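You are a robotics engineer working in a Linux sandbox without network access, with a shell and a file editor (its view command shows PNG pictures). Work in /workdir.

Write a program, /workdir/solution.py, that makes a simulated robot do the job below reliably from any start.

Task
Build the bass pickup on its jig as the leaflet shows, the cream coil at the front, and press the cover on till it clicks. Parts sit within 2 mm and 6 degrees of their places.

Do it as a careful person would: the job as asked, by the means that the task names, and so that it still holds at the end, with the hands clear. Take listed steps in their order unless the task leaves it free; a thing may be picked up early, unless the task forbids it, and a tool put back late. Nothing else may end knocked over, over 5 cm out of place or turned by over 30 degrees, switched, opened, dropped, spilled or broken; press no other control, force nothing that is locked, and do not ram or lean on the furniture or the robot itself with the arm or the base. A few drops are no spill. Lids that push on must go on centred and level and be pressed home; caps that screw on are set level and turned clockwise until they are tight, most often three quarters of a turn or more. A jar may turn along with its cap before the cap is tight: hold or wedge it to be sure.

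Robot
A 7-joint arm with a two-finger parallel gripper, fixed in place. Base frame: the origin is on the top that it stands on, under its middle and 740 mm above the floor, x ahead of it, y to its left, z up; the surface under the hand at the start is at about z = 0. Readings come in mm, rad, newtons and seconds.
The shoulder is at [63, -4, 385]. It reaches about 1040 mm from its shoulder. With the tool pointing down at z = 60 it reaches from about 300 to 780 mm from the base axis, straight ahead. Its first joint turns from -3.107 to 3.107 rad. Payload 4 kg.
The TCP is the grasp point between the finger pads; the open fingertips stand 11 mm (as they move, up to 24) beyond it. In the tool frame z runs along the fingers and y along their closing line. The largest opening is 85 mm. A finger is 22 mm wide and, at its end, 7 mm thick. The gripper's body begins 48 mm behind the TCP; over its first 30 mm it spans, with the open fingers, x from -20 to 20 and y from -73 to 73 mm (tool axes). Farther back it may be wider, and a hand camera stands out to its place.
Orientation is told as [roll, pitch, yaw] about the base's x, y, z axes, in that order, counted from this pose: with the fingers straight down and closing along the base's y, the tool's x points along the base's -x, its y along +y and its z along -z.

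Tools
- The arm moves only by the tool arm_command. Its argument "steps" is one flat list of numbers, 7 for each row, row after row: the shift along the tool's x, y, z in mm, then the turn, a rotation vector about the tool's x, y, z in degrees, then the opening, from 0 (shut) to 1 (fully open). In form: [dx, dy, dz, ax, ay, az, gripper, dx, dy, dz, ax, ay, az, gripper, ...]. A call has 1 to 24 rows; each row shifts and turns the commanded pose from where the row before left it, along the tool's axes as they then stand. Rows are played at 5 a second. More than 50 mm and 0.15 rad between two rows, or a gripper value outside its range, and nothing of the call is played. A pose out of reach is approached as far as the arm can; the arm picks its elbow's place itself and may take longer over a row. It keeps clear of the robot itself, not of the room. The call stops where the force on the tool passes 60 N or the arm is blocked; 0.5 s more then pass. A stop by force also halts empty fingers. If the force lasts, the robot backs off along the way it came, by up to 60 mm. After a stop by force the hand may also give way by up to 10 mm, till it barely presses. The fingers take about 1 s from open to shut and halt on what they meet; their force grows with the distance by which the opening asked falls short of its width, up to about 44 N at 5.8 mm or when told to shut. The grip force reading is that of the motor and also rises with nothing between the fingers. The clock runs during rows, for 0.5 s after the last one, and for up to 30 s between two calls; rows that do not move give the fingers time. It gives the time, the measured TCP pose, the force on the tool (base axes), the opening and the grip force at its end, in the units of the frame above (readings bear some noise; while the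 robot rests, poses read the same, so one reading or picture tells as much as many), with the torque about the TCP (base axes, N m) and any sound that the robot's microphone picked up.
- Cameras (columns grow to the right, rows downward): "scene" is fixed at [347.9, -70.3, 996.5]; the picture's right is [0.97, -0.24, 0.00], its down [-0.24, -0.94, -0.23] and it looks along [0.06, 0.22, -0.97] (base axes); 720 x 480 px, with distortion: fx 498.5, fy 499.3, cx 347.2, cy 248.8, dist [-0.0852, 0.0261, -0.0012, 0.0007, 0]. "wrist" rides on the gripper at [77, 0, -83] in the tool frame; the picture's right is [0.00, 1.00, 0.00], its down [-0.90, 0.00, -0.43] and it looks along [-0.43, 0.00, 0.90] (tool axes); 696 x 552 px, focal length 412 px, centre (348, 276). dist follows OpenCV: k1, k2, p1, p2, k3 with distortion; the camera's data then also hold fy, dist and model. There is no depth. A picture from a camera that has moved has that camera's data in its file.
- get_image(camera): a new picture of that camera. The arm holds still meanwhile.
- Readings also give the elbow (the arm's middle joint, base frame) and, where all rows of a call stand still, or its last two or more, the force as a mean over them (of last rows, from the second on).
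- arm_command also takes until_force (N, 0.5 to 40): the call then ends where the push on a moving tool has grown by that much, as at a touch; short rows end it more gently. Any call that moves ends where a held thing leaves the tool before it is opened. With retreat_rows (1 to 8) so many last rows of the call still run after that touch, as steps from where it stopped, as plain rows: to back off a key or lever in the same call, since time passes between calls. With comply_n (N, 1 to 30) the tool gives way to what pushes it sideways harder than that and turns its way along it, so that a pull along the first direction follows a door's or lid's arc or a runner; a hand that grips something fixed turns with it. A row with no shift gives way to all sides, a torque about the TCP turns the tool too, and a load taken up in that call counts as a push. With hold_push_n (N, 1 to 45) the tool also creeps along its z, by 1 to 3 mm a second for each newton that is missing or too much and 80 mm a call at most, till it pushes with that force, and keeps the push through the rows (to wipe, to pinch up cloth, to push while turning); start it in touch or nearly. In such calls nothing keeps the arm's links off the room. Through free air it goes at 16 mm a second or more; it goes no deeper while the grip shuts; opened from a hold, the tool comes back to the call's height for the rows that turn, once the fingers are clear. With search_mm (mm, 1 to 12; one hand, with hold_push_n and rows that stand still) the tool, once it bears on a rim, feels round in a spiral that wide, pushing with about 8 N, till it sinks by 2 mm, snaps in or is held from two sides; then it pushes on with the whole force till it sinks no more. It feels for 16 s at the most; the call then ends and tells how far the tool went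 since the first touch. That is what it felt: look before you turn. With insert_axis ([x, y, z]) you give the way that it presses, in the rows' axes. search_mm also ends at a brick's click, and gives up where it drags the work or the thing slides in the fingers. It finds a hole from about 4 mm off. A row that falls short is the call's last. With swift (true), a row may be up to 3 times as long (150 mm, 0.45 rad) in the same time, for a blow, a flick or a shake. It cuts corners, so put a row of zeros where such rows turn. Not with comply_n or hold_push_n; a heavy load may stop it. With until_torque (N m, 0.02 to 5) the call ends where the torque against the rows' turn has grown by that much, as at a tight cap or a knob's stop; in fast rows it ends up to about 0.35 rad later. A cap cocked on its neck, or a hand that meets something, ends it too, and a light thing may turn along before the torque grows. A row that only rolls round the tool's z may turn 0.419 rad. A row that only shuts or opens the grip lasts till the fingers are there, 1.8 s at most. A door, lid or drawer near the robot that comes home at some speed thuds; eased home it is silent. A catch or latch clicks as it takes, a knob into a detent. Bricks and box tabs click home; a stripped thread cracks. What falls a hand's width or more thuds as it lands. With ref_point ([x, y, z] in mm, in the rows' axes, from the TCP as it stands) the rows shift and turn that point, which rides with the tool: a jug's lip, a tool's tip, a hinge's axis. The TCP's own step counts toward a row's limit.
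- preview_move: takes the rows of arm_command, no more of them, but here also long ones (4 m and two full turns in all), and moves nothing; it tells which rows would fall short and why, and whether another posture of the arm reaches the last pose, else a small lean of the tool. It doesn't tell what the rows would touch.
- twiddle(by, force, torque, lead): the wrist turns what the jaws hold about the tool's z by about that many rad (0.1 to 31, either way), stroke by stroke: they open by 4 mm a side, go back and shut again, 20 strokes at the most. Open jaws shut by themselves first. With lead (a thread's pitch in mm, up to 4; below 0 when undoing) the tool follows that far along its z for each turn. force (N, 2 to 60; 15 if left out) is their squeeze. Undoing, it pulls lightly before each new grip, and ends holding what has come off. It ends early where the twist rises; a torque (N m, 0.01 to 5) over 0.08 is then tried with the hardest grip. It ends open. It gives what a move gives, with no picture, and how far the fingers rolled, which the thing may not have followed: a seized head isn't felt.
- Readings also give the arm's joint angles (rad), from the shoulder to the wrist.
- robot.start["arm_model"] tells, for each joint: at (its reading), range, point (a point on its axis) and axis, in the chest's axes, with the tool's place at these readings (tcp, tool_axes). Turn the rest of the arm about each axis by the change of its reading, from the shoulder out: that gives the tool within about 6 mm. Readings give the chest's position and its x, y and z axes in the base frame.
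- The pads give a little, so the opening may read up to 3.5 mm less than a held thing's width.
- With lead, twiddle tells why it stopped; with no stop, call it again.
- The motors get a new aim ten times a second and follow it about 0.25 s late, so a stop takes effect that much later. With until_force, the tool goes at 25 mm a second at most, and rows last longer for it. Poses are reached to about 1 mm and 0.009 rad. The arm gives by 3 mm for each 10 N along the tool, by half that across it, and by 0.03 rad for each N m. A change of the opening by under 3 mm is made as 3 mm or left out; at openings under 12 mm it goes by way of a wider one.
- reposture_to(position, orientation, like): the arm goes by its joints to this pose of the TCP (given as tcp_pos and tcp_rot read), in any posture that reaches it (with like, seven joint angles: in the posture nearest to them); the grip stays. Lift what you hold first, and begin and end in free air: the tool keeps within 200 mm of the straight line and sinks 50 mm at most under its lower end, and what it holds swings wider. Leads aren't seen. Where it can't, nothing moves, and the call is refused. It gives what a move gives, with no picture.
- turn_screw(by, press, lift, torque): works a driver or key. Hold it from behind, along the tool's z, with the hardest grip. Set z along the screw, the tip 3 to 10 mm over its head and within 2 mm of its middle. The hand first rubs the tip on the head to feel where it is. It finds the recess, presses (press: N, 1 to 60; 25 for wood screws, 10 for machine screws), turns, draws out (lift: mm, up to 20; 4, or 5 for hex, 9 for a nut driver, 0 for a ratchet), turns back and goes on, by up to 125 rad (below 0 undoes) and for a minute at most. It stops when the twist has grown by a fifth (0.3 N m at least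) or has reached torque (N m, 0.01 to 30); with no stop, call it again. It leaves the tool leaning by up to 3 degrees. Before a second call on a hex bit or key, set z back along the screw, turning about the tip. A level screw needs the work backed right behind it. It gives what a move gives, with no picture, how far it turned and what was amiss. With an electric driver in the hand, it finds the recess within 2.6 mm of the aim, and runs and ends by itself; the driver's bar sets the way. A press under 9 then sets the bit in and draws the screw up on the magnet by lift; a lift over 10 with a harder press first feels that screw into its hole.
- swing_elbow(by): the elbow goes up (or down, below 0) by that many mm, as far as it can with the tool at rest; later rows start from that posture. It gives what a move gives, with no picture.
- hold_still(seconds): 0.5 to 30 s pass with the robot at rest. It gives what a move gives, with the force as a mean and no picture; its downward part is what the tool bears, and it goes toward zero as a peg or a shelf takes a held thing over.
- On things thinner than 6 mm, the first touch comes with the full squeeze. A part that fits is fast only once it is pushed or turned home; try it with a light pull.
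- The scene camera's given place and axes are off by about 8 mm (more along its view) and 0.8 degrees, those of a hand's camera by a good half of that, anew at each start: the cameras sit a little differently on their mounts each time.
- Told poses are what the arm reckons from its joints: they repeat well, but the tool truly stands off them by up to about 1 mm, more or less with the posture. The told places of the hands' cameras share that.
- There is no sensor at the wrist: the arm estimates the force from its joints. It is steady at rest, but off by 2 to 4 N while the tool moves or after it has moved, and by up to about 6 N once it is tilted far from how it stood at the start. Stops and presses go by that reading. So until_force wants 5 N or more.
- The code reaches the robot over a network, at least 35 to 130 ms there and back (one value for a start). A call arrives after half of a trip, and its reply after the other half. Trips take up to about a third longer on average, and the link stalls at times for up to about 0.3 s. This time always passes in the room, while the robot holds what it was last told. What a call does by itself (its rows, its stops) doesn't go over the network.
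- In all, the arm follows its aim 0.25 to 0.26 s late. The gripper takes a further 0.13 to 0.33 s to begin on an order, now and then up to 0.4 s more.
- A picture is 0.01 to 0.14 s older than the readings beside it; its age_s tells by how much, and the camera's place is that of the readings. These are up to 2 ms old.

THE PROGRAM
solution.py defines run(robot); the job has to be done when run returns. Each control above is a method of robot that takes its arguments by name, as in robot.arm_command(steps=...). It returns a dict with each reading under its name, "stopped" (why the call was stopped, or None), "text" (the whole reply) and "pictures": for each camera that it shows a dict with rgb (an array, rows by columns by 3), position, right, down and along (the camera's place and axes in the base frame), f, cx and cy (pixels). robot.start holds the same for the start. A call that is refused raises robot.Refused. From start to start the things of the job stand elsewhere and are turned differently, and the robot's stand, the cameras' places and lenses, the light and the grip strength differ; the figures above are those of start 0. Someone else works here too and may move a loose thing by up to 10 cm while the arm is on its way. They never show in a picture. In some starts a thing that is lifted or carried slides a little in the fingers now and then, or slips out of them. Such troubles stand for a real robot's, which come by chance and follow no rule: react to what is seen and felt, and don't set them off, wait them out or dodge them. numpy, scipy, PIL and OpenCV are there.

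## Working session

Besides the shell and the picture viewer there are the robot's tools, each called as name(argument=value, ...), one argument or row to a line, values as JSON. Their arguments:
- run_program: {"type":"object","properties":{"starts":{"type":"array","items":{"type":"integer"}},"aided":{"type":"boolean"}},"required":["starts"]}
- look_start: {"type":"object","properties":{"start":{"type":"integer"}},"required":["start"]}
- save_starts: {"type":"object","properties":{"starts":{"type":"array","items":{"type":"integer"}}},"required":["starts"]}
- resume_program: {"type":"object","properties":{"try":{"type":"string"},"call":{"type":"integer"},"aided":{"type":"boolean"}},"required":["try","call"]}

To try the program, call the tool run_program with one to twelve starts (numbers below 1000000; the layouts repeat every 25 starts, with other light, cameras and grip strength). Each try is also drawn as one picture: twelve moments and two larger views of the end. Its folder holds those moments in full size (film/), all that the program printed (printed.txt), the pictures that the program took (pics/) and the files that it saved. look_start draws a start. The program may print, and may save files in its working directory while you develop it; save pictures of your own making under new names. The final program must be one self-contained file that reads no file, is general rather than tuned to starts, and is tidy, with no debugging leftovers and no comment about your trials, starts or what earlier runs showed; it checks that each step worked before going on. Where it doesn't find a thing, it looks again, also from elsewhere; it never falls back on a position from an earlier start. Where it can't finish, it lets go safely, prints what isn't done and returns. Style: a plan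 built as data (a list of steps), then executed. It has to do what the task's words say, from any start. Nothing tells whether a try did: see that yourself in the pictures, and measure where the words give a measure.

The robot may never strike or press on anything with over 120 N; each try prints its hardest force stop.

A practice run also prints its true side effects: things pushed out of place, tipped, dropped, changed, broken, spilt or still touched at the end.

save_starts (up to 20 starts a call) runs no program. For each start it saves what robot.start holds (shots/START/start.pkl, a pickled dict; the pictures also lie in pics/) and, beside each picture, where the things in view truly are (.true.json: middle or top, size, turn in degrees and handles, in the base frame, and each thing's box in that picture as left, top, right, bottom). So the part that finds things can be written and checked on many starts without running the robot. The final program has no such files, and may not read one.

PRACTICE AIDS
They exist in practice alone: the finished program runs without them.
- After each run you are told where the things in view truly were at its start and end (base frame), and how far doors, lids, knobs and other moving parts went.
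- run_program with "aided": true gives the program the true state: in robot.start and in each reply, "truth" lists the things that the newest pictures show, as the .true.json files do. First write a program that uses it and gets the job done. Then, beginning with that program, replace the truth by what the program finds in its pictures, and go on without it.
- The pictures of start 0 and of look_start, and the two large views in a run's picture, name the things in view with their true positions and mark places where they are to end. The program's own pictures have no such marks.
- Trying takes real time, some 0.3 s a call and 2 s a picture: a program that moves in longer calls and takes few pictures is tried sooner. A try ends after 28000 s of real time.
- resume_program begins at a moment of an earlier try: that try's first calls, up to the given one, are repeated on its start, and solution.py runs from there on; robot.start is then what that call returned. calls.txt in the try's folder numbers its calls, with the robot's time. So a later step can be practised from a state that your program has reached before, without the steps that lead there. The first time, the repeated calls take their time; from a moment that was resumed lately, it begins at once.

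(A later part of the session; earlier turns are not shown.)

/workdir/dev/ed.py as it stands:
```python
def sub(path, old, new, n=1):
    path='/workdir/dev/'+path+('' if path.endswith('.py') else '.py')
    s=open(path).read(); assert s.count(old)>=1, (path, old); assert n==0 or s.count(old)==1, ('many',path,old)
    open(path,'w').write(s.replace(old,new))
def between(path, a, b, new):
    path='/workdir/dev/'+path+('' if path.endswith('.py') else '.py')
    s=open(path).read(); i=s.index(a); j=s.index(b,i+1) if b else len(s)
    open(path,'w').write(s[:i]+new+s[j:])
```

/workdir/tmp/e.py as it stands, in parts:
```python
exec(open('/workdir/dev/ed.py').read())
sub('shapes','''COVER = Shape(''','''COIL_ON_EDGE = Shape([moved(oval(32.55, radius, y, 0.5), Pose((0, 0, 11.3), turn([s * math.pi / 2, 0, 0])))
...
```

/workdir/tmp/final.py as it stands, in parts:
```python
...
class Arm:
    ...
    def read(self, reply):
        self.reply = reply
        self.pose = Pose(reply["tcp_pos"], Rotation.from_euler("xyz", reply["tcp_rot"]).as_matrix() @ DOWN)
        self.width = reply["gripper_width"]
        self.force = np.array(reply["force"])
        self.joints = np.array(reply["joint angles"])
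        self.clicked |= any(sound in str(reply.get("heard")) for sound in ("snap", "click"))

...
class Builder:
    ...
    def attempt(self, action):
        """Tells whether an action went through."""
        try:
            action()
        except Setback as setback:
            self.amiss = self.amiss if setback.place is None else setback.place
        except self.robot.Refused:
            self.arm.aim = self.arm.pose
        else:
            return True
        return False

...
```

```bash
cd /workdir; n=$(grep -n "moving the arm" solution.py | cut -d: -f1); sed -n 560,${n}p solution.py; cat dev/bench.py | grep -v "#dbg"
```

```text
        step, score = solve([match(view, JIG, jig, (), reach) for view in views], reach, slack, strayed)
        jig, mount, strayed = stepped(jig, step), stepped(mount, step[6:]), strayed + step
        for view in views:
            view.camera = view.tool @ mount
    return jig, mount, score


# ---------------------------------------------------------------- telling things apart

class Kind:
    """One way a thing may lie: its shape, its tint against the table's, how many there are, the heights at which to
    seek it and the least score that counts. A toppled thing names the part that it is."""

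    def __init__(self, name, shape, tint, count=1, heights=(0,), least=0.5, part=None):
        self.name, self.shape, self.tint = name, shape, tint
        self.count, self.heights, self.least = count, heights, least
        self.part = part or name
        self.toppled = part is not None
        self.spread = SPREADS.get(tint, (0.1, 0.15, 0.5))


class Thing:
    def __init__(self, kind, pose, score=1.0):
        self.kind, self.shape, self.pose, self.score = kind, kind.shape, pose, score
        self.failed_grasps = []


WOOD, MAPLE = (0.25, 0.37, 0.25), (0.16, 0.29, 0.55)
STEEL, BRASS, COPPER = (0.06, 0.08, 0.3), (0.24, 0.68, 0.1), (0.68, 0.85, -0.1)
SPREADS = {STEEL: (0.15, 0.22, 2.0), BRASS: (0.1, 0.15, 2.0), COPPER: (0.25, 0.35, 2.0)}
ANY_REST = (0, 9, 12, 15)
KINDS = {kind.name: kind for kind in (
    Kind("base plate", PLATE, BRASS, least=0.35),
    Kind("cover", COVER, STEEL),
    Kind("slotted block", SLOTTED_BLOCK, WOOD, least=0.4),
    Kind("pole block", POLE_BLOCK, WOOD, least=0.4),
    Kind("plate block", PLATE_BLOCK, WOOD, least=0.35),
    Kind("tray", TRAY, (0.87, 0.09, -0.2), least=0.2),
    Kind("cream coil", COIL, (0.10, 0.22, 0.5), heights=ANY_REST, least=0.35),
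    Kind("black coil", COIL, (0.07, 0.05, -0.65), heights=ANY_REST, least=0.35),
    Kind("bar", BAR, (0.04, 0.02, -0.45), heights=ANY_REST, least=0.4),
    Kind("spacer", SPACER, MAPLE, count=2, heights=ANY_REST),
    Kind("pole piece", POLE, STEEL, count=8, heights=ANY_REST, least=0.38),
    Kind("lying pole piece", LYING_POLE, STEEL, count=8, heights=ANY_REST, least=0.42, part="pole piece"),
    Kind("flat spacer", FLAT_SPACER, MAPLE, count=2, heights=(0, 12, 15), least=0.52, part="spacer"),
    Kind("leaning spacer", LEANING_SPACER, MAPLE, count=2, heights=(12,), least=0.5, part="spacer"),
    Kind("cream coil on edge", COIL_ON_EDGE, COPPER, heights=ANY_REST, least=0.4, part="cream coil"),
    Kind("black coil on edge", COIL_ON_EDGE, COPPER, heights=ANY_REST, least=0.4, part="black coil"))}


def table_tint(view, hue):
    """The table's tint in this picture: the hue is the camera's own, the brightness changes with the exposure."""
    tints = tint_of(view.image[::6, ::6][view.clear[::6, ::6] > 0])
    off = np.linalg.norm(tints[:, :2] - hue, axis=1)
    return np.r_[hue, np.median(tints[off <= max(0.035, np.quantile(off, 0.03)), 2])]


def top_points(shape):
    """Points spread over the top faces of a shape."""
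    shares = np.array([(x, y, 1) for x in np.linspace(0.1, 0.9, 7) for y in (0.25, 0.5, 0.75)])
    return np.vstack([low + shares * (high - low) for low, high in shape.boxes])


def nearest_views(views, pose, count=4):
    showing = [view for view in views if view.shows(pose.pos[None])[0]]
    return sorted(showing, key=lambda view: np.linalg.norm(view.camera.pos - pose.pos))[:count]


def tint_fits(thing, views, hue, others, leeway=1.0):
    points = thing.pose(top_points(thing.shape))
    tints = [view.tints_at(points[seen][None])[0] - table_tint(view, hue)
             for view in views for seen in [in_sight(view, points, others)] if seen.any()]
    if not tints:
        return False
    return np.linalg.norm((np.median(np.vstack(tints), 0) - thing.kind.tint) / thing.kind.spread) < leeway


def overlaps(thing, other):
    points = other.pose.inv()(thing.pose(top_points(thing.shape) * (1, 1, 0.4 if thing.kind.tint is WOOD else 0.7)))
    margin = np.array([1.5, 1.5, 8 if thing.kind.part == other.kind.part else -0.5])
    return inside(other.shape.boxes, points, margin).mean() > 0.2


def is_borne(thing, others):
    """Whether the table or another thing lies right under it."""
    under = thing.pose(top_points(thing.shape) * (1, 1, 0)) - 1.5 * UP
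    return under[:, 2].min() < 1.5 or any(
        inside(other.shape.boxes, other.pose.inv()(under), 1.0).any() for other in others)


def lies_in_slot(thing, others):
    for other in others:
        local = other.pose.inv() @ thing.pose
        if abs(local.pos[0]) < 8 and abs(wrap(local.yaw, math.pi)) < 0.08 \
                and any(abs(local.pos[1] - y) < 4.5 for y in SLOTS.get(other.shape, ())):
            return True
    return False


def seek_plate(kind, chart, hue, others):
    """The plate may lean on something: fits it to the brass-coloured patch from a range of tilts."""
    brass = chart.blend(10.0, lambda image, _: tint_of(image)[..., 1] - hue[1] > 0.5) + np.zeros(chart.size)
    patches = ndimage.label(ndimage.gaussian_filter(brass, 2) > 0.4)[0]
    sizes = np.bincount(patches.ravel())[1:] * chart.cell ** 2
    for label in np.flatnonzero((sizes > 2000) & (sizes < 12000)):
        points = chart.ground[patches == label + 1, :2]
        x, y = np.linalg.eigh(np.cov(points.T))[1][:, 1]
        middle = flat(*points.mean(0), 0, math.atan2(y, x))
        views = nearest_views(chart.views, middle)
        tilts = [(0, 0), (0, 14), (0, -14), (22, 0), (-22, 0)] + [(16 * t, 12 * s) for s, t in QUARTERS]
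        guesses = [middle @ Pose((0, 0, 12 if any(tilt) else 4), turn(np.radians([*tilt, 0]))) for tilt in tilts]
        if views:
            pose = best_fit(PLATE, guesses, views, ANYHOW, others, (14, 10, 7, 5, 4, 2.5, 1.5))[0]
            shifted = [pose @ flat(dx, dy) for dx, dy in ((0, 0), (7, 0), (-7, 0), (15, 0), (-15, 0), (0, 4), (0, -4))]
            yield Thing(kind, *best_fit(PLATE, shifted, views, ANYHOW, others))


def refine(shape, guess, views, slack, others, least):
    """Fits a shape from a level guess; where that fits poorly, it may lie tilted, with one end on something."""
    if shape is LEANING_SPACER:
        ways = [guess @ flat(0, y, 0, yaw) for y in (0, 2, -2) for yaw in (0, math.pi)]
        guess, slack = best_fit(shape, ways, views, slack + ROLLING, others, (4, 2.5))[0], slack + ROLLING
    pose, score = fit(shape, guess, views, slack, others, (4, 2.5, 1.5))
    if score > 0.7 * least and shape in (BAR, SPACER, FLAT_SPACER, LEANING_SPACER):
        pose, score = best_fit(shape, along(pose), views, slack, others, (2.5, 1.5))
    if 0.5 * least < score < 0.7 and len(views) > 1 and shape in (BAR, SPACER, FLAT_SPACER, COIL, COVER):
        ways = [guess @ Pose(rot=turn([0, pitch, 0])) for pitch in (0.14, -0.14)]
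        tilted, better = best_fit(shape, ways, views, PROPPED, others)
        if better - 0.15 > score:
            return tilted, better - 0.15
    return flat(*pose.pos, pose.yaw), score


def seek_level(kind, chart, others, plausible, heights, slack=LEVEL_REST):
    if kind.shape is POLE:
        guesses = [guess for z in heights for guess in chart.search(POLE, (z,), 1, 40, 6.0)]
    else:
        guesses = chart.search(kind.shape, heights, 45, 200, 3.0 if kind.part == "spacer" else 6.0)
    for score, guess in guesses:
        if score > 0.6 * kind.least and plausible(Thing(kind, guess)):
            pose, agreement = refine(kind.shape, guess, nearest_views(chart.views, guess), slack, others, kind.least)
            yield Thing(kind, pose, (score + agreement) / 2)


def find_things(chart, hue, known, wanted, perches):
    """The things that a chart's pictures show besides the known ones, at places that are wanted.

    perches gives, for a part's name, further heights at which to seek it.
    """
    things = list(known)

    def plausible(thing):
        return wanted(thing.pose.pos) and not any(overlaps(thing, other) for other in things) \
            and (thing.shape is not LEANING_SPACER or lies_in_slot(thing, things)) \
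            and tint_fits(thing, nearest_views(chart.views, thing.pose), hue, things)

    def missing(kind):
        return sum(thing.kind.part == kind.part for thing in things) < kind.count

    def merit(thing):
        return thing.score - thing.kind.least - 0.25 * (thing.shape is not PLATE and not is_borne(thing, things))

    for part in dict.fromkeys(kind.part for kind in KINDS.values()):
        seen = [thing for kind in KINDS.values() if kind.part == part and missing(kind)
                for thing in (seek_plate(kind, chart, hue, things) if kind.shape is PLATE
                              else seek_level(kind, chart, things, plausible, kind.heights + perches.get(part, ())))]
        for thing in sorted(seen, key=merit, reverse=True):
            if missing(thing.kind) and merit(thing) > 0 and plausible(thing):
                things.append(thing)
    return things[len(known):]


IN_HAND = np.array([[2.0, 0.25, 1.2], [0.004, 0.05, 0.004]])
BY_POSTS = np.array([[2.0, 0.25, 1.2], [0.004, 0.05, 0.02]])


def find_in_hand(thing, view, width):
    """Where a picture shows the held thing, in the tool's frame, and how well; the pads leave it three freedoms."""
    fingers = Thing(Kind("fingers", Shape([np.zeros((0, 9))], finger_boxes(width - 1.2)), None), view.tool)
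    slack = np.sqrt(np.square(BY_POSTS if thing.shape is PLATE else IN_HAND) @ np.square(thing.pose.rot)).ravel()
    guesses = [view.tool @ thing.pose.shifted((guess.pos - thing.pose.pos) * (1, 0, 1) + (0, 0, slide))
               for slide in (0, 3, 6, 9, -3) for guess in along(thing.pose)]
    pose, score = best_fit(thing.shape, guesses, [view.unmasked()], slack, [fingers], doubt=0.018)
    return view.tool.inv() @ pose, score


def find_again(thing, view, hue, others):
    """The thing as a close picture shows it at or near the place where it was, or None."""
    def plausible(seen):
        return np.linalg.norm(seen.pose.pos - thing.pose.pos) < 12 and tint_fits(seen, [view], hue, others)

    askew = thing.shape is PLATE or thing.pose.tilt > 0.03
    seen = []
    if askew or thing.shape in (FLAT_SPACER, LEANING_SPACER):
        nearby = best_fit(thing.shape, along(thing.pose), [view], AS_BEFORE, others, doubt=0.01 if askew else 0.04)
        seen.append(Thing(thing.kind, *nearby))
    if not askew:
        chart = Chart([view], flat(*thing.pose.pos[:2]), 66, 66, 0.8)
        seen += seek_level(thing.kind, chart, others, plausible, (thing.pose.pos[2],), AS_BEFORE)
    good = [one for one in seen if one.score > thing.kind.least and plausible(one)]
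    return max(good, key=lambda one: one.score, default=None)


# ---------------------------------------------------------------- moving the arm


# ---------------------------------------------------------------- the bench

LEAFLET_TOP, LEAFLET_SLOPE, LEAFLET_HALF, LEAFLET_DEPTH = 270.0, rad(55), 210.0, 90.0
STATION_LEFT, STATION_RIGHT, NEIGHBOUR_LEAFLET = -300.0, 400.0, 172.0
OVER_ALL, OVERHANG = 305.0, 31.0
GAZE = np.array([-math.sin(rad(18)), 0.0, math.cos(rad(18))])


class Bench:
    """What is known of the room: the jig (y points away from its front), the leaflet behind it, and the things."""

    def __init__(self):
        self.jig = None
        self.leaflet = None
        self.leaflet_half = np.inf
        self.hue = None
        self.fixed = []
        self.loose = []
        self.built = []

    @property
    def things(self):
        return self.fixed + self.built + self.loose

    def besides(self, thing):
        return [other for other in self.things if other is not thing]

    def on_work(self, thing):
        return (np.abs(self.jig.inv()(thing.pose.pos) - (0, 0, 50)) < (70, 35, 28)).all()

    def way_out(self, thing):
        """The shift that draws a thing out from under the plate, where that overhangs the jig's block."""
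        u, v, z = self.jig.inv()(thing.pose(skin_of(thing.shape.boxes, 3.0))).T
        under = v[(np.abs(u) < 52) & (np.abs(v) < OVERHANG) & (z < JIG_TOP - 6)]
        if len(self.built) < 2 or not len(under):
            return np.zeros(3)
        return self.jig.rot @ (0, math.copysign(OVERHANG - np.abs(under).min(), under.mean()), 0.5)

    def on_station(self, points, margin=0.0):
        """Which points lie in this station's free room: before the sloping leaflets and short of the bench's end."""
        points = np.atleast_2d(points)
        u, v, z = self.jig.inv()(points).T
        slope = np.where(z < LEAFLET_TOP, np.maximum(z, 0) / math.tan(LEAFLET_SLOPE), np.inf) - margin
        aside, behind, _ = self.leaflet.inv()(points).T
        beside = np.abs(aside) > self.leaflet_half + margin
        return (behind < slope + LEAFLET_DEPTH * beside) & (u < STATION_RIGHT - margin) \
            & ((u > STATION_LEFT + margin) | (v < NEIGHBOUR_LEAFLET + slope))

    def centre_leaflet(self, views):
        """Finds the leaflet's ends, as the stretch over which the pictures show its foot against the table."""
        aside = np.arange(-400.0, 400.0, 4.0)
        paper, table = (self.leaflet(np.outer(aside, (1, 0, 0)) + offset) for offset in ((0, 5, 7), (0, -8, 0)))
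        votes = count = 0
        for view in views:
            contrast = np.subtract(*view.tints_at(np.array([paper, table]))) * (2, 2, 1)
            seen = view.shows(paper) & view.shows(table)
            votes, count = votes + seen * np.clip(np.linalg.norm(contrast, axis=1) - 0.15, -0.1, 0.1), count + seen
        stretch = ndimage.uniform_filter1d(votes / np.maximum(count, 1), round(LEAFLET_HALF / 2), mode="constant")
        self.leaflet, self.leaflet_half = self.leaflet @ flat(aside[np.argmax(stretch)], 0), LEAFLET_HALF + 12
        sheet = Shape([np.zeros((0, 9))], [block(self.leaflet_half, 160, 0.5)])
        middle = self.leaflet @ Pose(rot=turn([LEAFLET_SLOPE, 0, 0])) @ flat(0, 162)
        self.fixed = [Thing(Kind("leaflet", sheet, None), middle)]

    def hits(self, points, margin, ignored=None):
        """The things that come within a margin of the points."""
        low = points[points[:, 2] < 70]
        return [thing for thing in self.besides(ignored)
                if len(low) and np.abs(low - thing.pose.pos).max(1).min() < 110
                and inside(thing.shape.boxes, thing.pose.inv()(low), margin).any()]

    def passes(self, tool, opening, floor):
        """Whether the arm reaches the pose with its hand above a floor and clear of the room."""
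        if posture(tool) is None:
            return False
        hand = tool(hand_skin(round(opening)))
        points = np.vstack([hand, tool(corners_of(finger_boxes(opening)[[0, 4]]).reshape(-1, 3))])
        if self.leaflet is None:
            return points[:, 2].min() > LEAFLET_TOP and not inside(STAND_BOXES, points, 8).any()
        return hand[:, 2].min() > floor and self.on_station(points, 4).all() \
            and not inside(STAND_BOXES, points, 6).any()

    def allows(self, tool, opening, floor=10.0):
        """The same for a pose to work at, where the last joint must also be well short of its end."""
        return winding(tool) < 2.3 and self.passes(tool, opening, floor)

    def viewpoint(self, target, distance, twist=-math.pi, lean=0.0):
        """A tool pose from which the wrist camera sees the target, as near as can be to this twist and outward lean."""
        options = [(abs(more_lean) + 0.25 * abs(more_twist) + 0.1 * farther, more_lean, more_twist, farther)
                   for more_lean in range(-48, 61, 12) for more_twist in range(-120, 121, 30)
                   for farther in (0, 40, 90)]
        for _, more_lean, more_twist, farther in sorted(options):
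            rot = from_polar(azimuth(target), 1, 0, 0, -lean - rad(more_lean), twist + rad(more_twist)).rot
            tool = Pose(target - rot @ (CAMERA.pos + GAZE * (distance + farther)), rot)
            if tool.pos[2] > 85 and np.linalg.norm(tool.pos[:2] - AXIS) > 200 and self.allows(tool, FULL_OPENING, 70):
                return tool
        return None

    def route(self, start, goal, last_joint, opening, height):
        """Rows from one pose to another: up, across with the TCP at a height or over it, and down."""
        for level in (height, height + 50, height + 120, max(height, OVER_ALL)):
            first, last = (pose.raised(max(0.0, level - pose.pos[2])) for pose in (start, goal))
            for bow in (0.0, 0.5, 1.0):
                rows = sweep(first, last, last_joint, bow)
                if all(self.passes(pose, opening, 56) for pose in rows):
                    return line(start, first) + rows + line(last, goal)
        return None
```

```bash
cd /workdir; python - <<'EOF'
exec(open('/workdir/dev/ed.py').read())
sub('job','''        except self.robot.Refused:
''','''        except (self.robot.Refused, np.linalg.LinAlgError):
''')
EOF
python dev/final.py; grep -n "dbg\|trace\|pickle\|open(\|truth" solution.py; cp solution.py tmp/final_a.py; tail -62 solution.py
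```

```text
unused run 1735
unused numpy 18
unused lower 1567
unused tuck_in 1571
unused snap_on 1586
1744 lines; long: 0

    def do_next_step(self):
        step = self.steps_left[0]
        if not self.fell_into_place(step):
            self.fetch(step.part)
            thing = getattr(self, step.way)(step, self.aim_at(step))
            seated, views = self.inspect(step)
            if not seated and thing.shape is POLE:
                self.press(self.seat_of(step).raised(TOP), 0.0, 8)
                seated, views = self.inspect(step)
            if not seated:
                self.take_back(step, thing, views)
        self.bench.built.append(Thing(KINDS[step.part], self.seat_of(step)))
        self.perches = {}

    def attempt(self, action):
        """Tells whether an action went through."""
        try:
            action()
        except Setback as setback:
            self.amiss = self.amiss if setback.place is None else setback.place
        except (self.robot.Refused, np.linalg.LinAlgError):
            self.arm.aim = self.arm.pose
        else:
            return True
        return False

    def persist(self, action):
        """Tries an action till it works; tells whether it did."""
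        for _ in range(TRIES):
            if self.attempt(action):
                return True
            if not self.attempt(self.recover):
                self.attempt(self.recover)
        return False

    def withdraw(self):
        """Leaves nothing in the fingers and lifts the hand clear."""
        if self.held is not None:
            self.set_aside()
        self.arm.move(line(self.arm.aim, self.arm.aim.raised(max(0.0, 200.0 - self.arm.aim.pos[2]))))


def is_among(pos, spots):
    return any(np.linalg.norm(pos - spot) < 4 for spot in spots)


def print_on(view, jig, side):
    """How much print shows on the strip of the jig's board on one side of its block."""
    points = jig(np.mgrid[30:42:1.0, -48:48:0.7, 11.4:12].reshape(3, 12, -1).T[..., [1, 0, 2]] * (1, side, 1))
    return np.abs(np.diff(view.tints_at(points)[..., 2], axis=0)).mean()


def run(robot):
    builder = Builder(robot)
    if builder.persist(builder.learn_bench):
        for _ in range(3 * len(PLAN)):
            if not builder.steps_left or not builder.persist(builder.do_next_step):
                break
    builder.persist(builder.withdraw)
    left = [step.text for step in builder.steps_left]
    print("Not done: " + "; ".join(left) if left else "The pickup is built.")
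```

run_program(
  starts=[200,201,202,203,204,205,206,207,208,209,210,211],
)

```text
start 200: the program ran to its end; ended at 516 s after 256 calls; force stops 0; side effects: none; picture: runs/038_start200/film.png
truly, at the start (base frame, mm): pickup base plate middle [604.0, 163.0, 22.0], turned 151.0 degrees; ceramic bar middle [214.0, 81.0, 5.0], turned -139.0 degrees; maple spacer middle [143.0, 305.0, 14.0], turned 8.0 degrees; cream coil middle [494.0, 333.0, 6.0], turned 1.0 degrees; maple spacer middle [133.0, 372.0, 14.0], turned 8.0 degrees; black coil middle [389.0, 322.0, 6.0], turned 36.0 degrees; pole piece middle [257.0, 321.0, 12.0], turned 22.0 degrees; pole piece middle [291.0, 153.0, 12.0], turned 144.0 degrees; pole piece middle [364.0, 389.0, 12.0], turned 21.0 degrees; pole piece middle [342.0, 94.0, 12.0], turned -95.0 degrees; pole piece middle [273.0, 106.0, 12.0], turned -124.0 degrees; pole piece middle [310.0, 387.0, 12.0], turned -11.0 degrees; pole piece middle [474.0, 385.0, 12.0], turned -45.0 degrees; pole piece middle [303.0, 313.0, 12.0], turned 65.0 degrees; pickup cover middle [518.0, 271.0, 12.0], turned -9.0 degrees; plate block middle [535.0, 157.0, 8.0], turned 31.0 degrees
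truly, at the end (base frame, mm): pickup base plate middle [320.0, 230.0, 36.0], turned 180.0 degrees; ceramic bar middle [321.0, 230.0, 34.0], turned 180.0 degrees; maple spacer middle [320.0, 209.0, 34.0], turned 0.0 degrees; cream coil middle [320.0, 219.0, 45.0], turned 0.0 degrees; black coil middle [320.0, 242.0, 45.0], turned 0.0 degrees; pole piece middle [330.0, 219.0, 41.0], turned 0.0 degrees; pole piece middle [292.0, 219.0, 41.0], turned 146.0 degrees; pole piece middle [330.0, 242.0, 41.0], turned -8.0 degrees; pole piece middle [292.0, 242.0, 41.0], turned -56.0 degrees; pole piece middle [349.0, 219.0, 41.0], turned -120.0 degrees; pole piece middle [311.0, 242.0, 41.0], turned -49.0 degrees; pole piece middle [349.0, 242.0, 41.0], turned -46.0 degrees; pole piece middle [311.0, 219.0, 41.0], turned 35.0 degrees; pickup cover middle [320.0, 230.0, 41.0], turned 0.0 degrees; pole block middle [144.0, 200.0, 8.0], turned 0.0 degrees; slotted block middle [138.0, 338.0, 6.0], turned 8.0 degrees
The pickup is built.

start 201: the program ran to its end; ended at 527 s after 257 calls; force stops 0; side effects: none; picture: runs/038_start201/film.png
truly, at the start (base frame, mm): pickup base plate middle [741.0, -537.0, 20.0], turned -64.0 degrees; ceramic bar middle [569.0, -55.0, 14.0], turned -59.0 degrees; maple spacer middle [540.0, -73.0, 14.0], turned -59.0 degrees; cream coil middle [825.0, -323.0, 6.0], turned -18.0 degrees; maple spacer middle [598.0, -38.0, 14.0], turned -59.0 degrees; black coil middle [745.0, -252.0, 6.0], turned -64.0 degrees; pole piece middle [626.0, -144.0, 12.0], turned -81.0 degrees; pole piece middle [416.0, -265.0, 12.0], turned 110.0 degrees; pole piece middle [460.0, -284.0, 12.0], turned 24.0 degrees; pole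 piece middle [647.0, -179.0, 12.0], turned -70.0 degrees; pole piece middle [657.0, -224.0, 12.0], turned 115.0 degrees; pole piece middle [538.0, 35.0, 12.0], turned 72.0 degrees; pole piece middle [492.0, -115.0, 12.0], turned -65.0 degrees; pole piece middle [363.0, -131.0, 12.0], turned -11.0 degrees; pickup cover middle [749.0, -380.0, 12.0], turned -57.0 degrees; pole block middle [455.0, -173.0, 8.0], turned -45.0 degrees
truly, at the end (base frame, mm): pickup base plate middle [601.0, -275.0, 36.0], turned 135.0 degrees; ceramic bar middle [601.0, -275.0, 34.0], turned -45.0 degrees; cream coil middle [593.0, -284.0, 45.0], turned -45.0 degrees; black coil middle [609.0, -267.0, 45.0], turned -45.0 degrees; pole piece middle [600.0, -290.0, 41.0], turned -93.0 degrees; pole piece middle [589.0, -247.0, 41.0], turned 126.0 degrees; pole piece middle [613.0, -304.0, 41.0], turned 42.0 degrees; pole piece middle [586.0, -277.0, 41.0], turned -79.0 degrees; pole piece middle [573.0, -264.0, 41.0], turned 121.0 degrees; pole piece middle [630.0, -287.0, 41.0], turned 57.0 degrees; pole piece middle [602.0, -260.0, 41.0], turned -71.0 degrees; pole piece middle [616.0, -274.0, 41.0], turned -5.0 degrees; pickup cover middle [601.0, -275.0, 41.0], turned -45.0 degrees; pole block middle [455.0, -173.0, 8.0], turned -45.0 degrees; slotted block middle [568.0, -56.0, 6.0], turned -59.0 degrees; plate block middle [689.0, -473.0, 8.0], turned -31.0 degrees
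The pickup is built.

start 202: the program ran to its end; ended at 602 s after 287 calls; force stops 0; side effects: none; picture: runs/038_start202/film.png
truly, at the start (base frame, mm): pickup base plate middle [13.0, -687.0, 18.0], turned 31.0 degrees; ceramic bar middle [101.0, -507.0, 5.0], turned 42.0 degrees; maple spacer middle [254.0, -335.0, 14.0], turned -81.0 degrees; cream coil middle [360.0, -708.0, 6.0], turned -131.0 degrees; maple spacer middle [321.0, -324.0, 14.0], turned -81.0 degrees; black coil middle [364.0, -543.0, 6.0], turned -97.0 degrees; pole piece middle [-4.0, -292.0, 12.0], turned 144.0 degrees; pole piece middle [256.0, -633.0, 12.0], turned -131.0 degrees; pole piece middle [149.0, -639.0, 12.0], turned 67.0 degrees; pole piece middle [308.0, -533.0, 12.0], turned -103.0 degrees; pole piece middle [162.0, -291.0, 5.0], turned -180.0 degrees; pole piece middle [389.0, -476.0, 12.0], turned -49.0 degrees; pole piece middle [318.0, -569.0, 12.0], turned -164.0 degrees; pole piece middle [155.0, -562.0, 12.0], turned 159.0 degrees; pickup cover middle [222.0, -746.0, 12.0], turned -70.0 degrees; slotted block middle [287.0, -330.0, 6.0], turned -81.0 degrees
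truly, at the end (base frame, mm): pickup base plate middle [230.0, -520.0, 36.0], turned 90.0 degrees; ceramic bar middle [230.0, -520.0, 34.0], turned 90.0 degrees; cream coil middle [218.0, -521.0, 45.0], turned -90.0 degrees; maple spacer middle [251.0, -521.0, 34.0], turned -90.0 degrees; black coil middle [241.0, -520.0, 45.0], turned -90.0 degrees; pole piece middle [241.0, -530.0, 41.0], turned 175.0 degrees; pole piece middle [218.0, -549.0, 41.0], turned -115.0 degrees; pole piece middle [241.0, -492.0, 41.0], turned 79.0 degrees; pole piece middle [218.0, -492.0, 41.0], turned -97.0 degrees; pole piece middle [241.0, -549.0, 41.0], turned -102.0 degrees; pole piece middle [241.0, -511.0, 41.0], turned -46.0 degrees; pole piece middle [218.0, -530.0, 41.0], turned -152.0 degrees; pole piece middle [218.0, -511.0, 41.0], turned 173.0 degrees; pickup cover middle [230.0, -520.0, 41.0], turned -90.0 degrees; pole block middle [132.0, -376.0, 8.0], turned -97.0 degrees; slotted block middle [287.0, -329.0, 6.0], turned -81.0 degrees
The pickup is built.

start 203: the program ran to its end; ended at 519 s after 253 calls; force stops 0; side effects: none; picture: runs/038_start203/film.png
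truly, at the start (base frame, mm): pickup base plate middle [152.0, -593.0, 22.0], turned 176.0 degrees; ceramic bar middle [45.0, -328.0, 5.0], turned 130.0 degrees; maple spacer middle [263.0, -151.0, 14.0], turned -90.0 degrees; cream coil middle [388.0, -510.0, 6.0], turned -110.0 degrees; maple spacer middle [331.0, -152.0, 14.0], turned -90.0 degrees; black coil middle [311.0, -381.0, 6.0], turned -84.0 degrees; pole piece middle [395.0, -362.0, 12.0], turned 149.0 degrees; pole piece middle [310.0, -261.0, 12.0], turned -8.0 degrees; pole piece middle [329.0, -307.0, 12.0], turned 154.0 degrees; pole piece middle [360.0, -235.0, 12.0], turned -133.0 degrees; pole piece middle [374.0, -323.0, 12.0], turned 30.0 degrees; pole piece middle [82.0, -207.0, 12.0], turned -117.0 degrees; pole piece middle [123.0, -298.0, 12.0], turned 86.0 degrees; pole piece middle [241.0, -505.0, 12.0], turned 157.0 degrees; pickup cover middle [300.0, -530.0, 12.0], turned -84.0 degrees; leaflet middle [546.0, -361.0, 133.0], turned -95.0 degrees
truly, at the end (base frame, mm): pickup base plate middle [230.0, -320.0, 36.0], turned -90.0 degrees; ceramic bar middle [230.0, -321.0, 34.0], turned 90.0 degrees; maple spacer middle [209.0, -321.0, 34.0], turned -90.0 degrees; cream coil middle [219.0, -320.0, 45.0], turned -90.0 degrees; maple spacer middle [251.0, -321.0, 34.0], turned -90.0 degrees; black coil middle [242.0, -320.0, 45.0], turned -90.0 degrees; pole piece middle [242.0, -311.0, 41.0], turned 134.0 degrees; pole piece middle [219.0, -292.0, 41.0], turned -11.0 degrees; pole piece middle [219.0, -311.0, 41.0], turned 146.0 degrees; pole piece middle [242.0, -292.0, 41.0], turned -155.0 degrees; pole piece middle [219.0, -349.0, 41.0], turned 13.0 degrees; pole piece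 middle [242.0, -348.0, 41.0], turned -98.0 degrees; pole piece middle [219.0, -330.0, 41.0], turned 104.0 degrees; pole piece middle [242.0, -330.0, 41.0], turned 173.0 degrees; pickup cover middle [230.0, -320.0, 41.0], turned -90.0 degrees; pole block middle [200.0, -144.0, 8.0], turned -90.0 degrees
The pickup is built.

start 204: the program ran to its end; ended at 644 s after 297 calls; force stops 0; side effects: none; picture: runs/038_start204/film.png
truly, at the start (base frame, mm): pickup base plate middle [737.0, -238.0, 18.0], turned 142.0 degrees; ceramic bar middle [402.0, -340.0, 5.0], turned 7.0 degrees; maple spacer middle [545.0, -138.0, 14.0], turned -45.0 degrees; cream coil middle [857.0, -315.0, 6.0], turned -63.0 degrees; maple spacer middle [593.0, -90.0, 14.0], turned -45.0 degrees; black coil middle [767.0, -252.0, 6.0], turned -67.0 degrees; pole piece middle [441.0, -399.0, 12.0], turned 8.0 degrees; pole piece middle [513.0, -382.0, 12.0], turned 129.0 degrees; pole piece middle [591.0, -137.0, 21.0], turned 84.0 degrees; pole piece middle [655.0, -135.0, 12.0], turned -31.0 degrees; pole piece middle [658.0, -176.0, 12.0], turned 145.0 degrees; pole piece middle [515.0, -309.0, 12.0], turned -58.0 degrees; pole piece middle [526.0, -177.0, 12.0], turned -38.0 degrees; pole piece middle [579.0, -402.0, 12.0], turned -32.0 degrees; pickup cover middle [829.0, -420.0, 12.0], turned -40.0 degrees; leaflet middle [469.0, 243.0, 133.0], turned -45.0 degrees
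truly, at the end (base frame, mm): pickup base plate middle [637.0, -311.0, 36.0], turned 135.0 degrees; ceramic bar middle [637.0, -312.0, 34.0], turned -45.0 degrees; cream coil middle [628.0, -319.0, 45.0], turned -45.0 degrees; maple spacer middle [652.0, -297.0, 34.0], turned -45.0 degrees; black coil middle [645.0, -303.0, 45.0], turned -45.0 degrees; pole piece middle [665.0, -323.0, 41.0], turned 37.0 degrees; pole piece middle [649.0, -340.0, 41.0], turned 124.0 degrees; pole piece middle [652.0, -310.0, 41.0], turned 79.0 degrees; pole piece middle [639.0, -296.0, 41.0], turned -35.0 degrees; pole piece middle [635.0, -326.0, 41.0], turned 155.0 degrees; pole piece middle [622.0, -313.0, 41.0], turned -56.0 degrees; pole piece middle [625.0, -283.0, 41.0], turned -93.0 degrees; pole piece middle [608.0, -299.0, 41.0], turned 0.0 degrees; pickup cover middle [637.0, -311.0, 41.0], turned -45.0 degrees; pole block middle [491.0, -208.0, 8.0], turned -45.0 degrees; plate block middle [725.0, -470.0, 8.0], turned -45.0 degrees
The pickup is built.

start 205: the program ran to its end; ended at 495 s after 245 calls; force stops 0; side effects: none; picture: runs/038_start205/film.png
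truly, at the start (base frame, mm): pickup base plate middle [118.0, -673.0, 10.0], turned 59.0 degrees; ceramic bar middle [137.0, -480.0, 5.0], turned 71.0 degrees; maple spacer middle [293.0, -238.0, 14.0], turned -90.0 degrees; cream coil middle [358.0, -590.0, 6.0], turned -109.0 degrees; maple spacer middle [361.0, -238.0, 14.0], turned -90.0 degrees; black coil middle [341.0, -361.0, 6.0], turned 73.0 degrees; pole piece middle [40.0, -411.0, 12.0], turned 6.0 degrees; pole piece middle [250.0, -317.0, 12.0], turned 175.0 degrees; pole piece middle [26.0, -314.0, 12.0], turned -37.0 degrees; pole piece middle [157.0, -369.0, 12.0], turned 119.0 degrees; pole piece middle [62.0, -551.0, 12.0], turned 171.0 degrees; pole piece middle [251.0, -533.0, 12.0], turned -177.0 degrees; pole piece middle [104.0, -288.0, 12.0], turned -159.0 degrees; pole piece middle [430.0, -255.0, 12.0], turned 180.0 degrees; pickup cover middle [283.0, -611.0, 12.0], turned -98.0 degrees; plate block middle [185.0, -612.0, 8.0], turned -78.0 degrees
truly, at the end (base frame, mm): pickup base plate middle [231.0, -420.0, 36.0], turned 90.0 degrees; ceramic bar middle [231.0, -420.0, 34.0], turned 90.0 degrees; maple spacer middle [210.0, -421.0, 34.0], turned -90.0 degrees; cream coil middle [219.0, -420.0, 45.0], turned -90.0 degrees; maple spacer middle [252.0, -421.0, 34.0], turned -90.0 degrees; black coil middle [242.0, -420.0, 45.0], turned 90.0 degrees; pole piece middle [242.0, -392.0, 41.0], turned 46.0 degrees; pole piece middle [219.0, -411.0, 41.0], turned 130.0 degrees; pole piece middle [242.0, -430.0, 41.0], turned -11.0 degrees; pole piece middle [219.0, -392.0, 41.0], turned 138.0 degrees; pole piece middle [242.0, -411.0, 41.0], turned -164.0 degrees; pole piece middle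 [219.0, -430.0, 41.0], turned -167.0 degrees; pole piece middle [219.0, -449.0, 41.0], turned -143.0 degrees; pole piece middle [242.0, -449.0, 41.0], turned 131.0 degrees; pickup cover middle [231.0, -420.0, 41.0], turned -90.0 degrees; pole block middle [200.0, -244.0, 8.0], turned -90.0 degrees
The pickup is built.

start 206: the program ran to its end; ended at 421 s after 225 calls; force stops 0; side effects: none; picture: runs/038_start206/film.png
truly, at the start (base frame, mm): pickup base plate middle [548.0, -458.0, 26.0], turned 176.0 degrees; ceramic bar middle [477.0, -351.0, 5.0], turned 7.0 degrees; maple spacer middle [519.0, -120.0, 14.0], turned -42.0 degrees; cream coil middle [863.0, -378.0, 6.0], turned 114.0 degrees; maple spacer middle [564.0, -69.0, 14.0], turned -42.0 degrees; black coil middle [645.0, -198.0, 6.0], turned -37.0 degrees; pole piece middle [728.0, -204.0, 12.0], turned -154.0 degrees; pole piece middle [439.0, -314.0, 12.0], turned 138.0 degrees; pole piece middle [817.0, -289.0, 12.0], turned 105.0 degrees; pole piece middle [497.0, -277.0, 12.0], turned -173.0 degrees; pole piece middle [465.0, -120.0, 12.0], turned 163.0 degrees; pole piece middle [641.0, -140.0, 12.0], turned 35.0 degrees; pole piece middle [682.0, -357.0, 12.0], turned 111.0 degrees; pole piece middle [701.0, -256.0, 12.0], turned 31.0 degrees; pickup cover middle [746.0, -401.0, 12.0], turned -43.0 degrees; slotted block middle [542.0, -95.0, 6.0], turned -42.0 degrees
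truly, at the end (base frame, mm): pickup base plate middle [601.0, -275.0, 36.0], turned -45.0 degrees; ceramic bar middle [602.0, -275.0, 34.0], turned -45.0 degrees; maple spacer middle [587.0, -291.0, 34.0], turned -45.0 degrees; cream coil middle [931.0, -372.0, 6.0], turned 117.0 degrees; maple spacer middle [615.0, -260.0, 34.0], turned -45.0 degrees; black coil middle [645.0, -198.0, 6.0], turned -37.0 degrees; pole piece middle [728.0, -204.0, 12.0], turned -154.0 degrees; pole piece middle [439.0, -314.0, 12.0], turned 138.0 degrees; pole piece middle [817.0, -289.0, 12.0], turned 105.0 degrees; pole piece middle [497.0, -277.0, 12.0], turned -173.0 degrees; pole piece middle [465.0, -120.0, 12.0], turned 163.0 degrees; pole piece middle [641.0, -140.0, 12.0], turned 35.0 degrees; pole piece middle [682.0, -357.0, 12.0], turned 111.0 degrees; pole piece middle [701.0, -256.0, 12.0], turned 31.0 degrees; pickup cover middle [746.0, -401.0, 12.0], turned -43.0 degrees; leaflet middle [848.0, -127.0, 133.0], turned -40.0 degrees
Not done: cream coil onto the front posts; black coil onto the back posts; pole piece into hole 1 of the cream coil; pole piece into hole 2 of the cream coil; pole piece into hole 3 of the cream coil; pole piece into hole 4 of the cream coil; pole piece into hole 1 of the black coil; pole piece into hole 2 of the black coil; pole piece into hole 3 of the black coil; pole piece into hole 4 of the black coil; cover on till it clicks

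start 207: the program ran to its end; ended at 613 s after 300 calls; force stops 0; side effects: none; picture: runs/038_start207/film.png
truly, at the start (base frame, mm): pickup base plate middle [481.0, 100.0, 10.0], turned -145.0 degrees; ceramic bar middle [249.0, 107.0, 5.0], turned 101.0 degrees; maple spacer middle [148.0, 286.0, 14.0], turned 0.0 degrees; cream coil middle [484.0, 394.0, 6.0], turned 0.0 degrees; maple spacer middle [148.0, 354.0, 14.0], turned 0.0 degrees; black coil middle [393.0, 343.0, 6.0], turned -111.0 degrees; pole piece middle [378.0, 156.0, 12.0], turned 157.0 degrees; pole piece middle [325.0, 293.0, 12.0], turned -98.0 degrees; pole piece middle [184.0, 111.0, 12.0], turned -122.0 degrees; pole piece middle [276.0, 381.0, 12.0], turned -31.0 degrees; pole piece middle [200.0, -6.0, 12.0], turned 146.0 degrees; pole piece middle [203.0, 387.0, 12.0], turned 54.0 degrees; pole piece middle [259.0, 328.0, 12.0], turned -104.0 degrees; pole piece middle [310.0, 392.0, 12.0], turned -63.0 degrees; pickup cover middle [512.0, 309.0, 12.0], turned 10.0 degrees; leaflet middle [369.0, 549.0, 133.0], turned -5.0 degrees
truly, at the end (base frame, mm): pickup base plate middle [320.0, 230.0, 36.0], turned 0.0 degrees; ceramic bar middle [320.0, 230.0, 34.0], turned 0.0 degrees; cream coil middle [320.0, 218.0, 45.0], turned 0.0 degrees; black coil middle [320.0, 242.0, 45.0], turned 180.0 degrees; pole piece middle [311.0, 218.0, 41.0], turned 150.0 degrees; pole piece middle [292.0, 218.0, 41.0], turned -174.0 degrees; pole piece middle [311.0, 242.0, 41.0], turned -123.0 degrees; pole piece middle [349.0, 218.0, 41.0], turned -63.0 degrees; pole piece middle [349.0, 242.0, 41.0], turned 128.0 degrees; pole piece middle [330.0, 242.0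, 41.0], turned 17.0 degrees; pole piece middle [330.0, 218.0, 41.0], turned -140.0 degrees; pole piece middle [292.0, 242.0, 41.0], turned -60.0 degrees; pickup cover middle [320.0, 230.0, 41.0], turned 0.0 degrees; pole block middle [144.0, 200.0, 8.0], turned 0.0 degrees; plate block middle [495.0, 180.0, 8.0], turned 0.0 degrees; slotted block middle [148.0, 320.0, 6.0], turned 0.0 degrees
The pickup is built.

start 208: the program ran to its end; ended at 520 s after 255 calls; force stops 0; side effects: none; picture: runs/038_start208/film.png
truly, at the start (base frame, mm): pickup base plate middle [683.0, -529.0, 18.0], turned 38.0 degrees; ceramic bar middle [593.0, -161.0, 5.0], turned 44.0 degrees; maple spacer middle [513.0, -88.0, 14.0], turned -57.0 degrees; cream coil middle [762.0, -272.0, 6.0], turned -70.0 degrees; maple spacer middle [570.0, -51.0, 14.0], turned -57.0 degrees; black coil middle [693.0, -208.0, 6.0], turned 78.0 degrees; pole piece middle [628.0, -174.0, 12.0], turned 3.0 degrees; pole piece middle [619.0, -411.0, 12.0], turned 159.0 degrees; pole piece middle [684.0, -132.0, 12.0], turned -118.0 degrees; pole piece middle [459.0, -310.0, 12.0], turned -61.0 degrees; pole piece middle [510.0, -407.0, 12.0], turned -45.0 degrees; pole piece middle [450.0, -351.0, 12.0], turned -85.0 degrees; pole piece middle [330.0, -308.0, 12.0], turned -46.0 degrees; pole piece middle [430.0, -291.0, 12.0], turned -7.0 degrees; pickup cover middle [757.0, -387.0, 12.0], turned -43.0 degrees; slotted block middle [542.0, -69.0, 6.0], turned -57.0 degrees
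truly, at the end (base frame, mm): pickup base plate middle [601.0, -276.0, 36.0], turned 135.0 degrees; ceramic bar middle [602.0, -277.0, 34.0], turned -45.0 degrees; cream coil middle [593.0, -284.0, 45.0], turned -45.0 degrees; black coil middle [609.0, -268.0, 45.0], turned 135.0 degrees; pole piece middle [573.0, -264.0, 41.0], turned 12.0 degrees; pole piece middle [586.0, -278.0, 41.0], turned 167.0 degrees; pole piece middle [589.0, -248.0, 41.0], turned -112.0 degrees; pole piece middle [600.0, -291.0, 41.0], turned -33.0 degrees; pole piece middle [613.0, -304.0, 41.0], turned -31.0 degrees; pole piece middle [603.0, -261.0, 41.0], turned -56.0 degrees; pole piece middle [630.0, -288.0, 41.0], turned -12.0 degrees; pole piece middle [616.0, -274.0, 41.0], turned 14.0 degrees; pickup cover middle [601.0, -276.0, 41.0], turned -45.0 degrees; pole block middle [455.0, -173.0, 8.0], turned -45.0 degrees; slotted block middle [541.0, -70.0, 6.0], turned -57.0 degrees; leaflet middle [851.0, -102.0, 133.0], turned -41.0 degrees
The pickup is built.

start 209: the program ran to its end; ended at 777 s after 234 calls; force stops 0; side effects: none; picture: runs/038_start209/film.png
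truly, at the start (base frame, mm): pickup base plate middle [359.0, 99.0, 10.0], turned 180.0 degrees; ceramic bar middle [317.0, 51.0, 5.0], turned 7.0 degrees; maple spacer middle [134.0, 290.0, 14.0], turned 1.0 degrees; cream coil middle [450.0, 337.0, 6.0], turned -13.0 degrees; maple spacer middle [132.0, 358.0, 14.0], turned 1.0 degrees; black coil middle [365.0, 347.0, 6.0], turned -75.0 degrees; pole piece middle [284.0, 397.0, 12.0], turned 38.0 degrees; pole piece middle [152.0, 325.0, 21.0], turned 65.0 degrees; pole piece middle [302.0, 366.0, 12.0], turned -47.0 degrees; pole piece middle [438.0, 232.0, 12.0], turned 142.0 degrees; pole piece middle [466.0, 385.0, 12.0], turned -102.0 degrees; pole piece middle [138.0, 264.0, 12.0], turned -81.0 degrees; pole piece middle [460.0, 335.0, 12.0], turned -42.0 degrees; pole piece middle [215.0, 327.0, 12.0], turned -135.0 degrees; pickup cover middle [527.0, 241.0, 12.0], turned 0.0 degrees; leaflet middle [342.0, 530.0, 133.0], turned 2.0 degrees
truly, at the end (base frame, mm): pickup base plate middle [320.0, 230.0, 36.0], turned 180.0 degrees; ceramic bar middle [321.0, 230.0, 34.0], turned 0.0 degrees; maple spacer middle [323.0, 216.0, 35.0], turned -6.0 degrees; cream coil middle [450.0, 337.0, 6.0], turned -13.0 degrees; maple spacer middle [321.0, 252.0, 34.0], turned 0.0 degrees; black coil middle [365.0, 347.0, 6.0], turned -75.0 degrees; pole piece middle [284.0, 397.0, 12.0], turned 38.0 degrees; pole piece middle [152.0, 325.0, 21.0], turned 65.0 degrees; pole piece middle [302.0, 366.0, 12.0], turned -47.0 degrees; pole piece middle [438.0, 232.0, 12.0], turned 142.0 degrees; pole piece middle [466.0, 385.0, 12.0], turned -102.0 degrees; pole piece middle [138.0, 264.0, 12.0], turned -81.0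 degrees; pole piece middle [460.0, 335.0, 12.0], turned -42.0 degrees; pole piece middle [215.0, 327.0, 12.0], turned -135.0 degrees; pickup cover middle [527.0, 241.0, 12.0], turned 0.0 degrees; slotted block middle [133.0, 324.0, 6.0], turned 1.0 degrees
Not done: spacer into the back channel; cream coil onto the front posts; black coil onto the back posts; pole piece into hole 1 of the cream coil; pole piece into hole 2 of the cream coil; pole piece into hole 3 of the cream coil; pole piece into hole 4 of the cream coil; pole piece into hole 1 of the black coil; pole piece into hole 2 of the black coil; pole piece into hole 3 of the black coil; pole piece into hole 4 of the black coil; cover on till it clicks

start 210: the program ran to its end; ended at 498 s after 246 calls; force stops 0; side effects: none; picture: runs/038_start210/film.png
truly, at the start (base frame, mm): pickup base plate middle [537.0, -445.0, 10.0], turned 74.0 degrees; ceramic bar middle [553.0, -65.0, 14.0], turned -31.0 degrees; maple spacer middle [535.0, -94.0, 14.0], turned -31.0 degrees; cream coil middle [805.0, -240.0, 6.0], turned -28.0 degrees; maple spacer middle [570.0, -36.0, 14.0], turned -31.0 degrees; black coil middle [669.0, -165.0, 6.0], turned -29.0 degrees; pole piece middle [501.0, -325.0, 12.0], turned -175.0 degrees; pole piece middle [380.0, -256.0, 12.0], turned 174.0 degrees; pole piece middle [448.0, -365.0, 12.0], turned -143.0 degrees; pole piece middle [728.0, -240.0, 12.0], turned 27.0 degrees; pole piece middle [503.0, -283.0, 12.0], turned 41.0 degrees; pole piece middle [681.0, -272.0, 12.0], turned -41.0 degrees; pole piece middle [480.0, 21.0, 12.0], turned -8.0 degrees; pole piece middle [480.0, -352.0, 12.0], turned 27.0 degrees; pickup cover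 middle [767.0, -377.0, 12.0], turned -38.0 degrees
truly, at the end (base frame, mm): pickup base plate middle [601.0, -276.0, 36.0], turned 135.0 degrees; ceramic bar middle [602.0, -277.0, 34.0], turned -45.0 degrees; cream coil middle [593.0, -284.0, 45.0], turned -45.0 degrees; black coil middle [609.0, -268.0, 45.0], turned -45.0 degrees; pole piece middle [600.0, -291.0, 41.0], turned -148.0 degrees; pole piece middle [616.0, -274.0, 41.0], turned -162.0 degrees; pole piece middle [603.0, -261.0, 41.0], turned -117.0 degrees; pole piece middle [613.0, -304.0, 41.0], turned 35.0 degrees; pole piece middle [586.0, -277.0, 41.0], turned 54.0 degrees; pole piece middle [573.0, -264.0, 41.0], turned -94.0 degrees; pole piece middle [630.0, -288.0, 41.0], turned -31.0 degrees; pole piece middle [589.0, -248.0, 41.0], turned 52.0 degrees; pickup cover middle [601.0, -276.0, 41.0], turned -45.0 degrees; plate block middle [629.0, -407.0, 8.0], turned -29.0 degrees; pole block middle [455.0, -173.0, 8.0], turned -45.0 degrees; slotted block middle [553.0, -66.0, 6.0], turned -31.0 degrees
The pickup is built.

start 211: the program ran to its end; ended at 536 s after 260 calls; force stops 0; side effects: none; picture: runs/038_start211/film.png
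truly, at the start (base frame, mm): pickup base plate middle [621.0, -529.0, 18.0], turned -117.0 degrees; ceramic bar middle [659.0, -133.0, 5.0], turned -128.0 degrees; maple spacer middle [519.0, -115.0, 14.0], turned -45.0 degrees; cream coil middle [857.0, -285.0, 6.0], turned -59.0 degrees; maple spacer middle [567.0, -66.0, 14.0], turned -45.0 degrees; black coil middle [734.0, -189.0, 6.0], turned -166.0 degrees; pole piece middle [684.0, -70.0, 12.0], turned 110.0 degrees; pole piece middle [514.0, -397.0, 12.0], turned -31.0 degrees; pole piece middle [426.0, -359.0, 12.0], turned -108.0 degrees; pole piece middle [471.0, -115.0, 12.0], turned 126.0 degrees; pole piece middle [618.0, -31.0, 12.0], turned -73.0 degrees; pole piece middle [499.0, -337.0, 12.0], turned -21.0 degrees; pole piece middle [469.0, -272.0, 12.0], turned 145.0 degrees; pole piece middle [337.0, -215.0, 12.0], turned 9.0 degrees; pickup cover middle [753.0, -430.0, 12.0], turned -48.0 degrees
truly, at the end (base frame, mm): pickup base plate middle [601.0, -276.0, 36.0], turned -45.0 degrees; ceramic bar middle [601.0, -277.0, 34.0], turned 135.0 degrees; cream coil middle [592.0, -284.0, 45.0], turned 135.0 degrees; black coil middle [609.0, -268.0, 45.0], turned 135.0 degrees; pole piece middle [603.0, -261.0, 41.0], turned 108.0 degrees; pole piece middle [599.0, -291.0, 41.0], turned -12.0 degrees; pole piece middle [613.0, -305.0, 41.0], turned -83.0 degrees; pole piece middle [589.0, -248.0, 41.0], turned 60.0 degrees; pole piece middle [616.0, -275.0, 41.0], turned -99.0 degrees; pole piece middle [572.0, -264.0, 41.0], turned 0.0 degrees; pole piece middle [586.0, -278.0, 41.0], turned 150.0 degrees; pole piece middle [629.0, -288.0, 41.0], turned 38.0 degrees; pickup cover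 middle [601.0, -276.0, 41.0], turned -45.0 degrees; pole block middle [455.0, -173.0, 8.0], turned -45.0 degrees; slotted block middle [543.0, -90.0, 6.0], turned -45.0 degrees; plate block middle [676.0, -481.0, 8.0], turned -67.0 degrees
The pickup is built.
```

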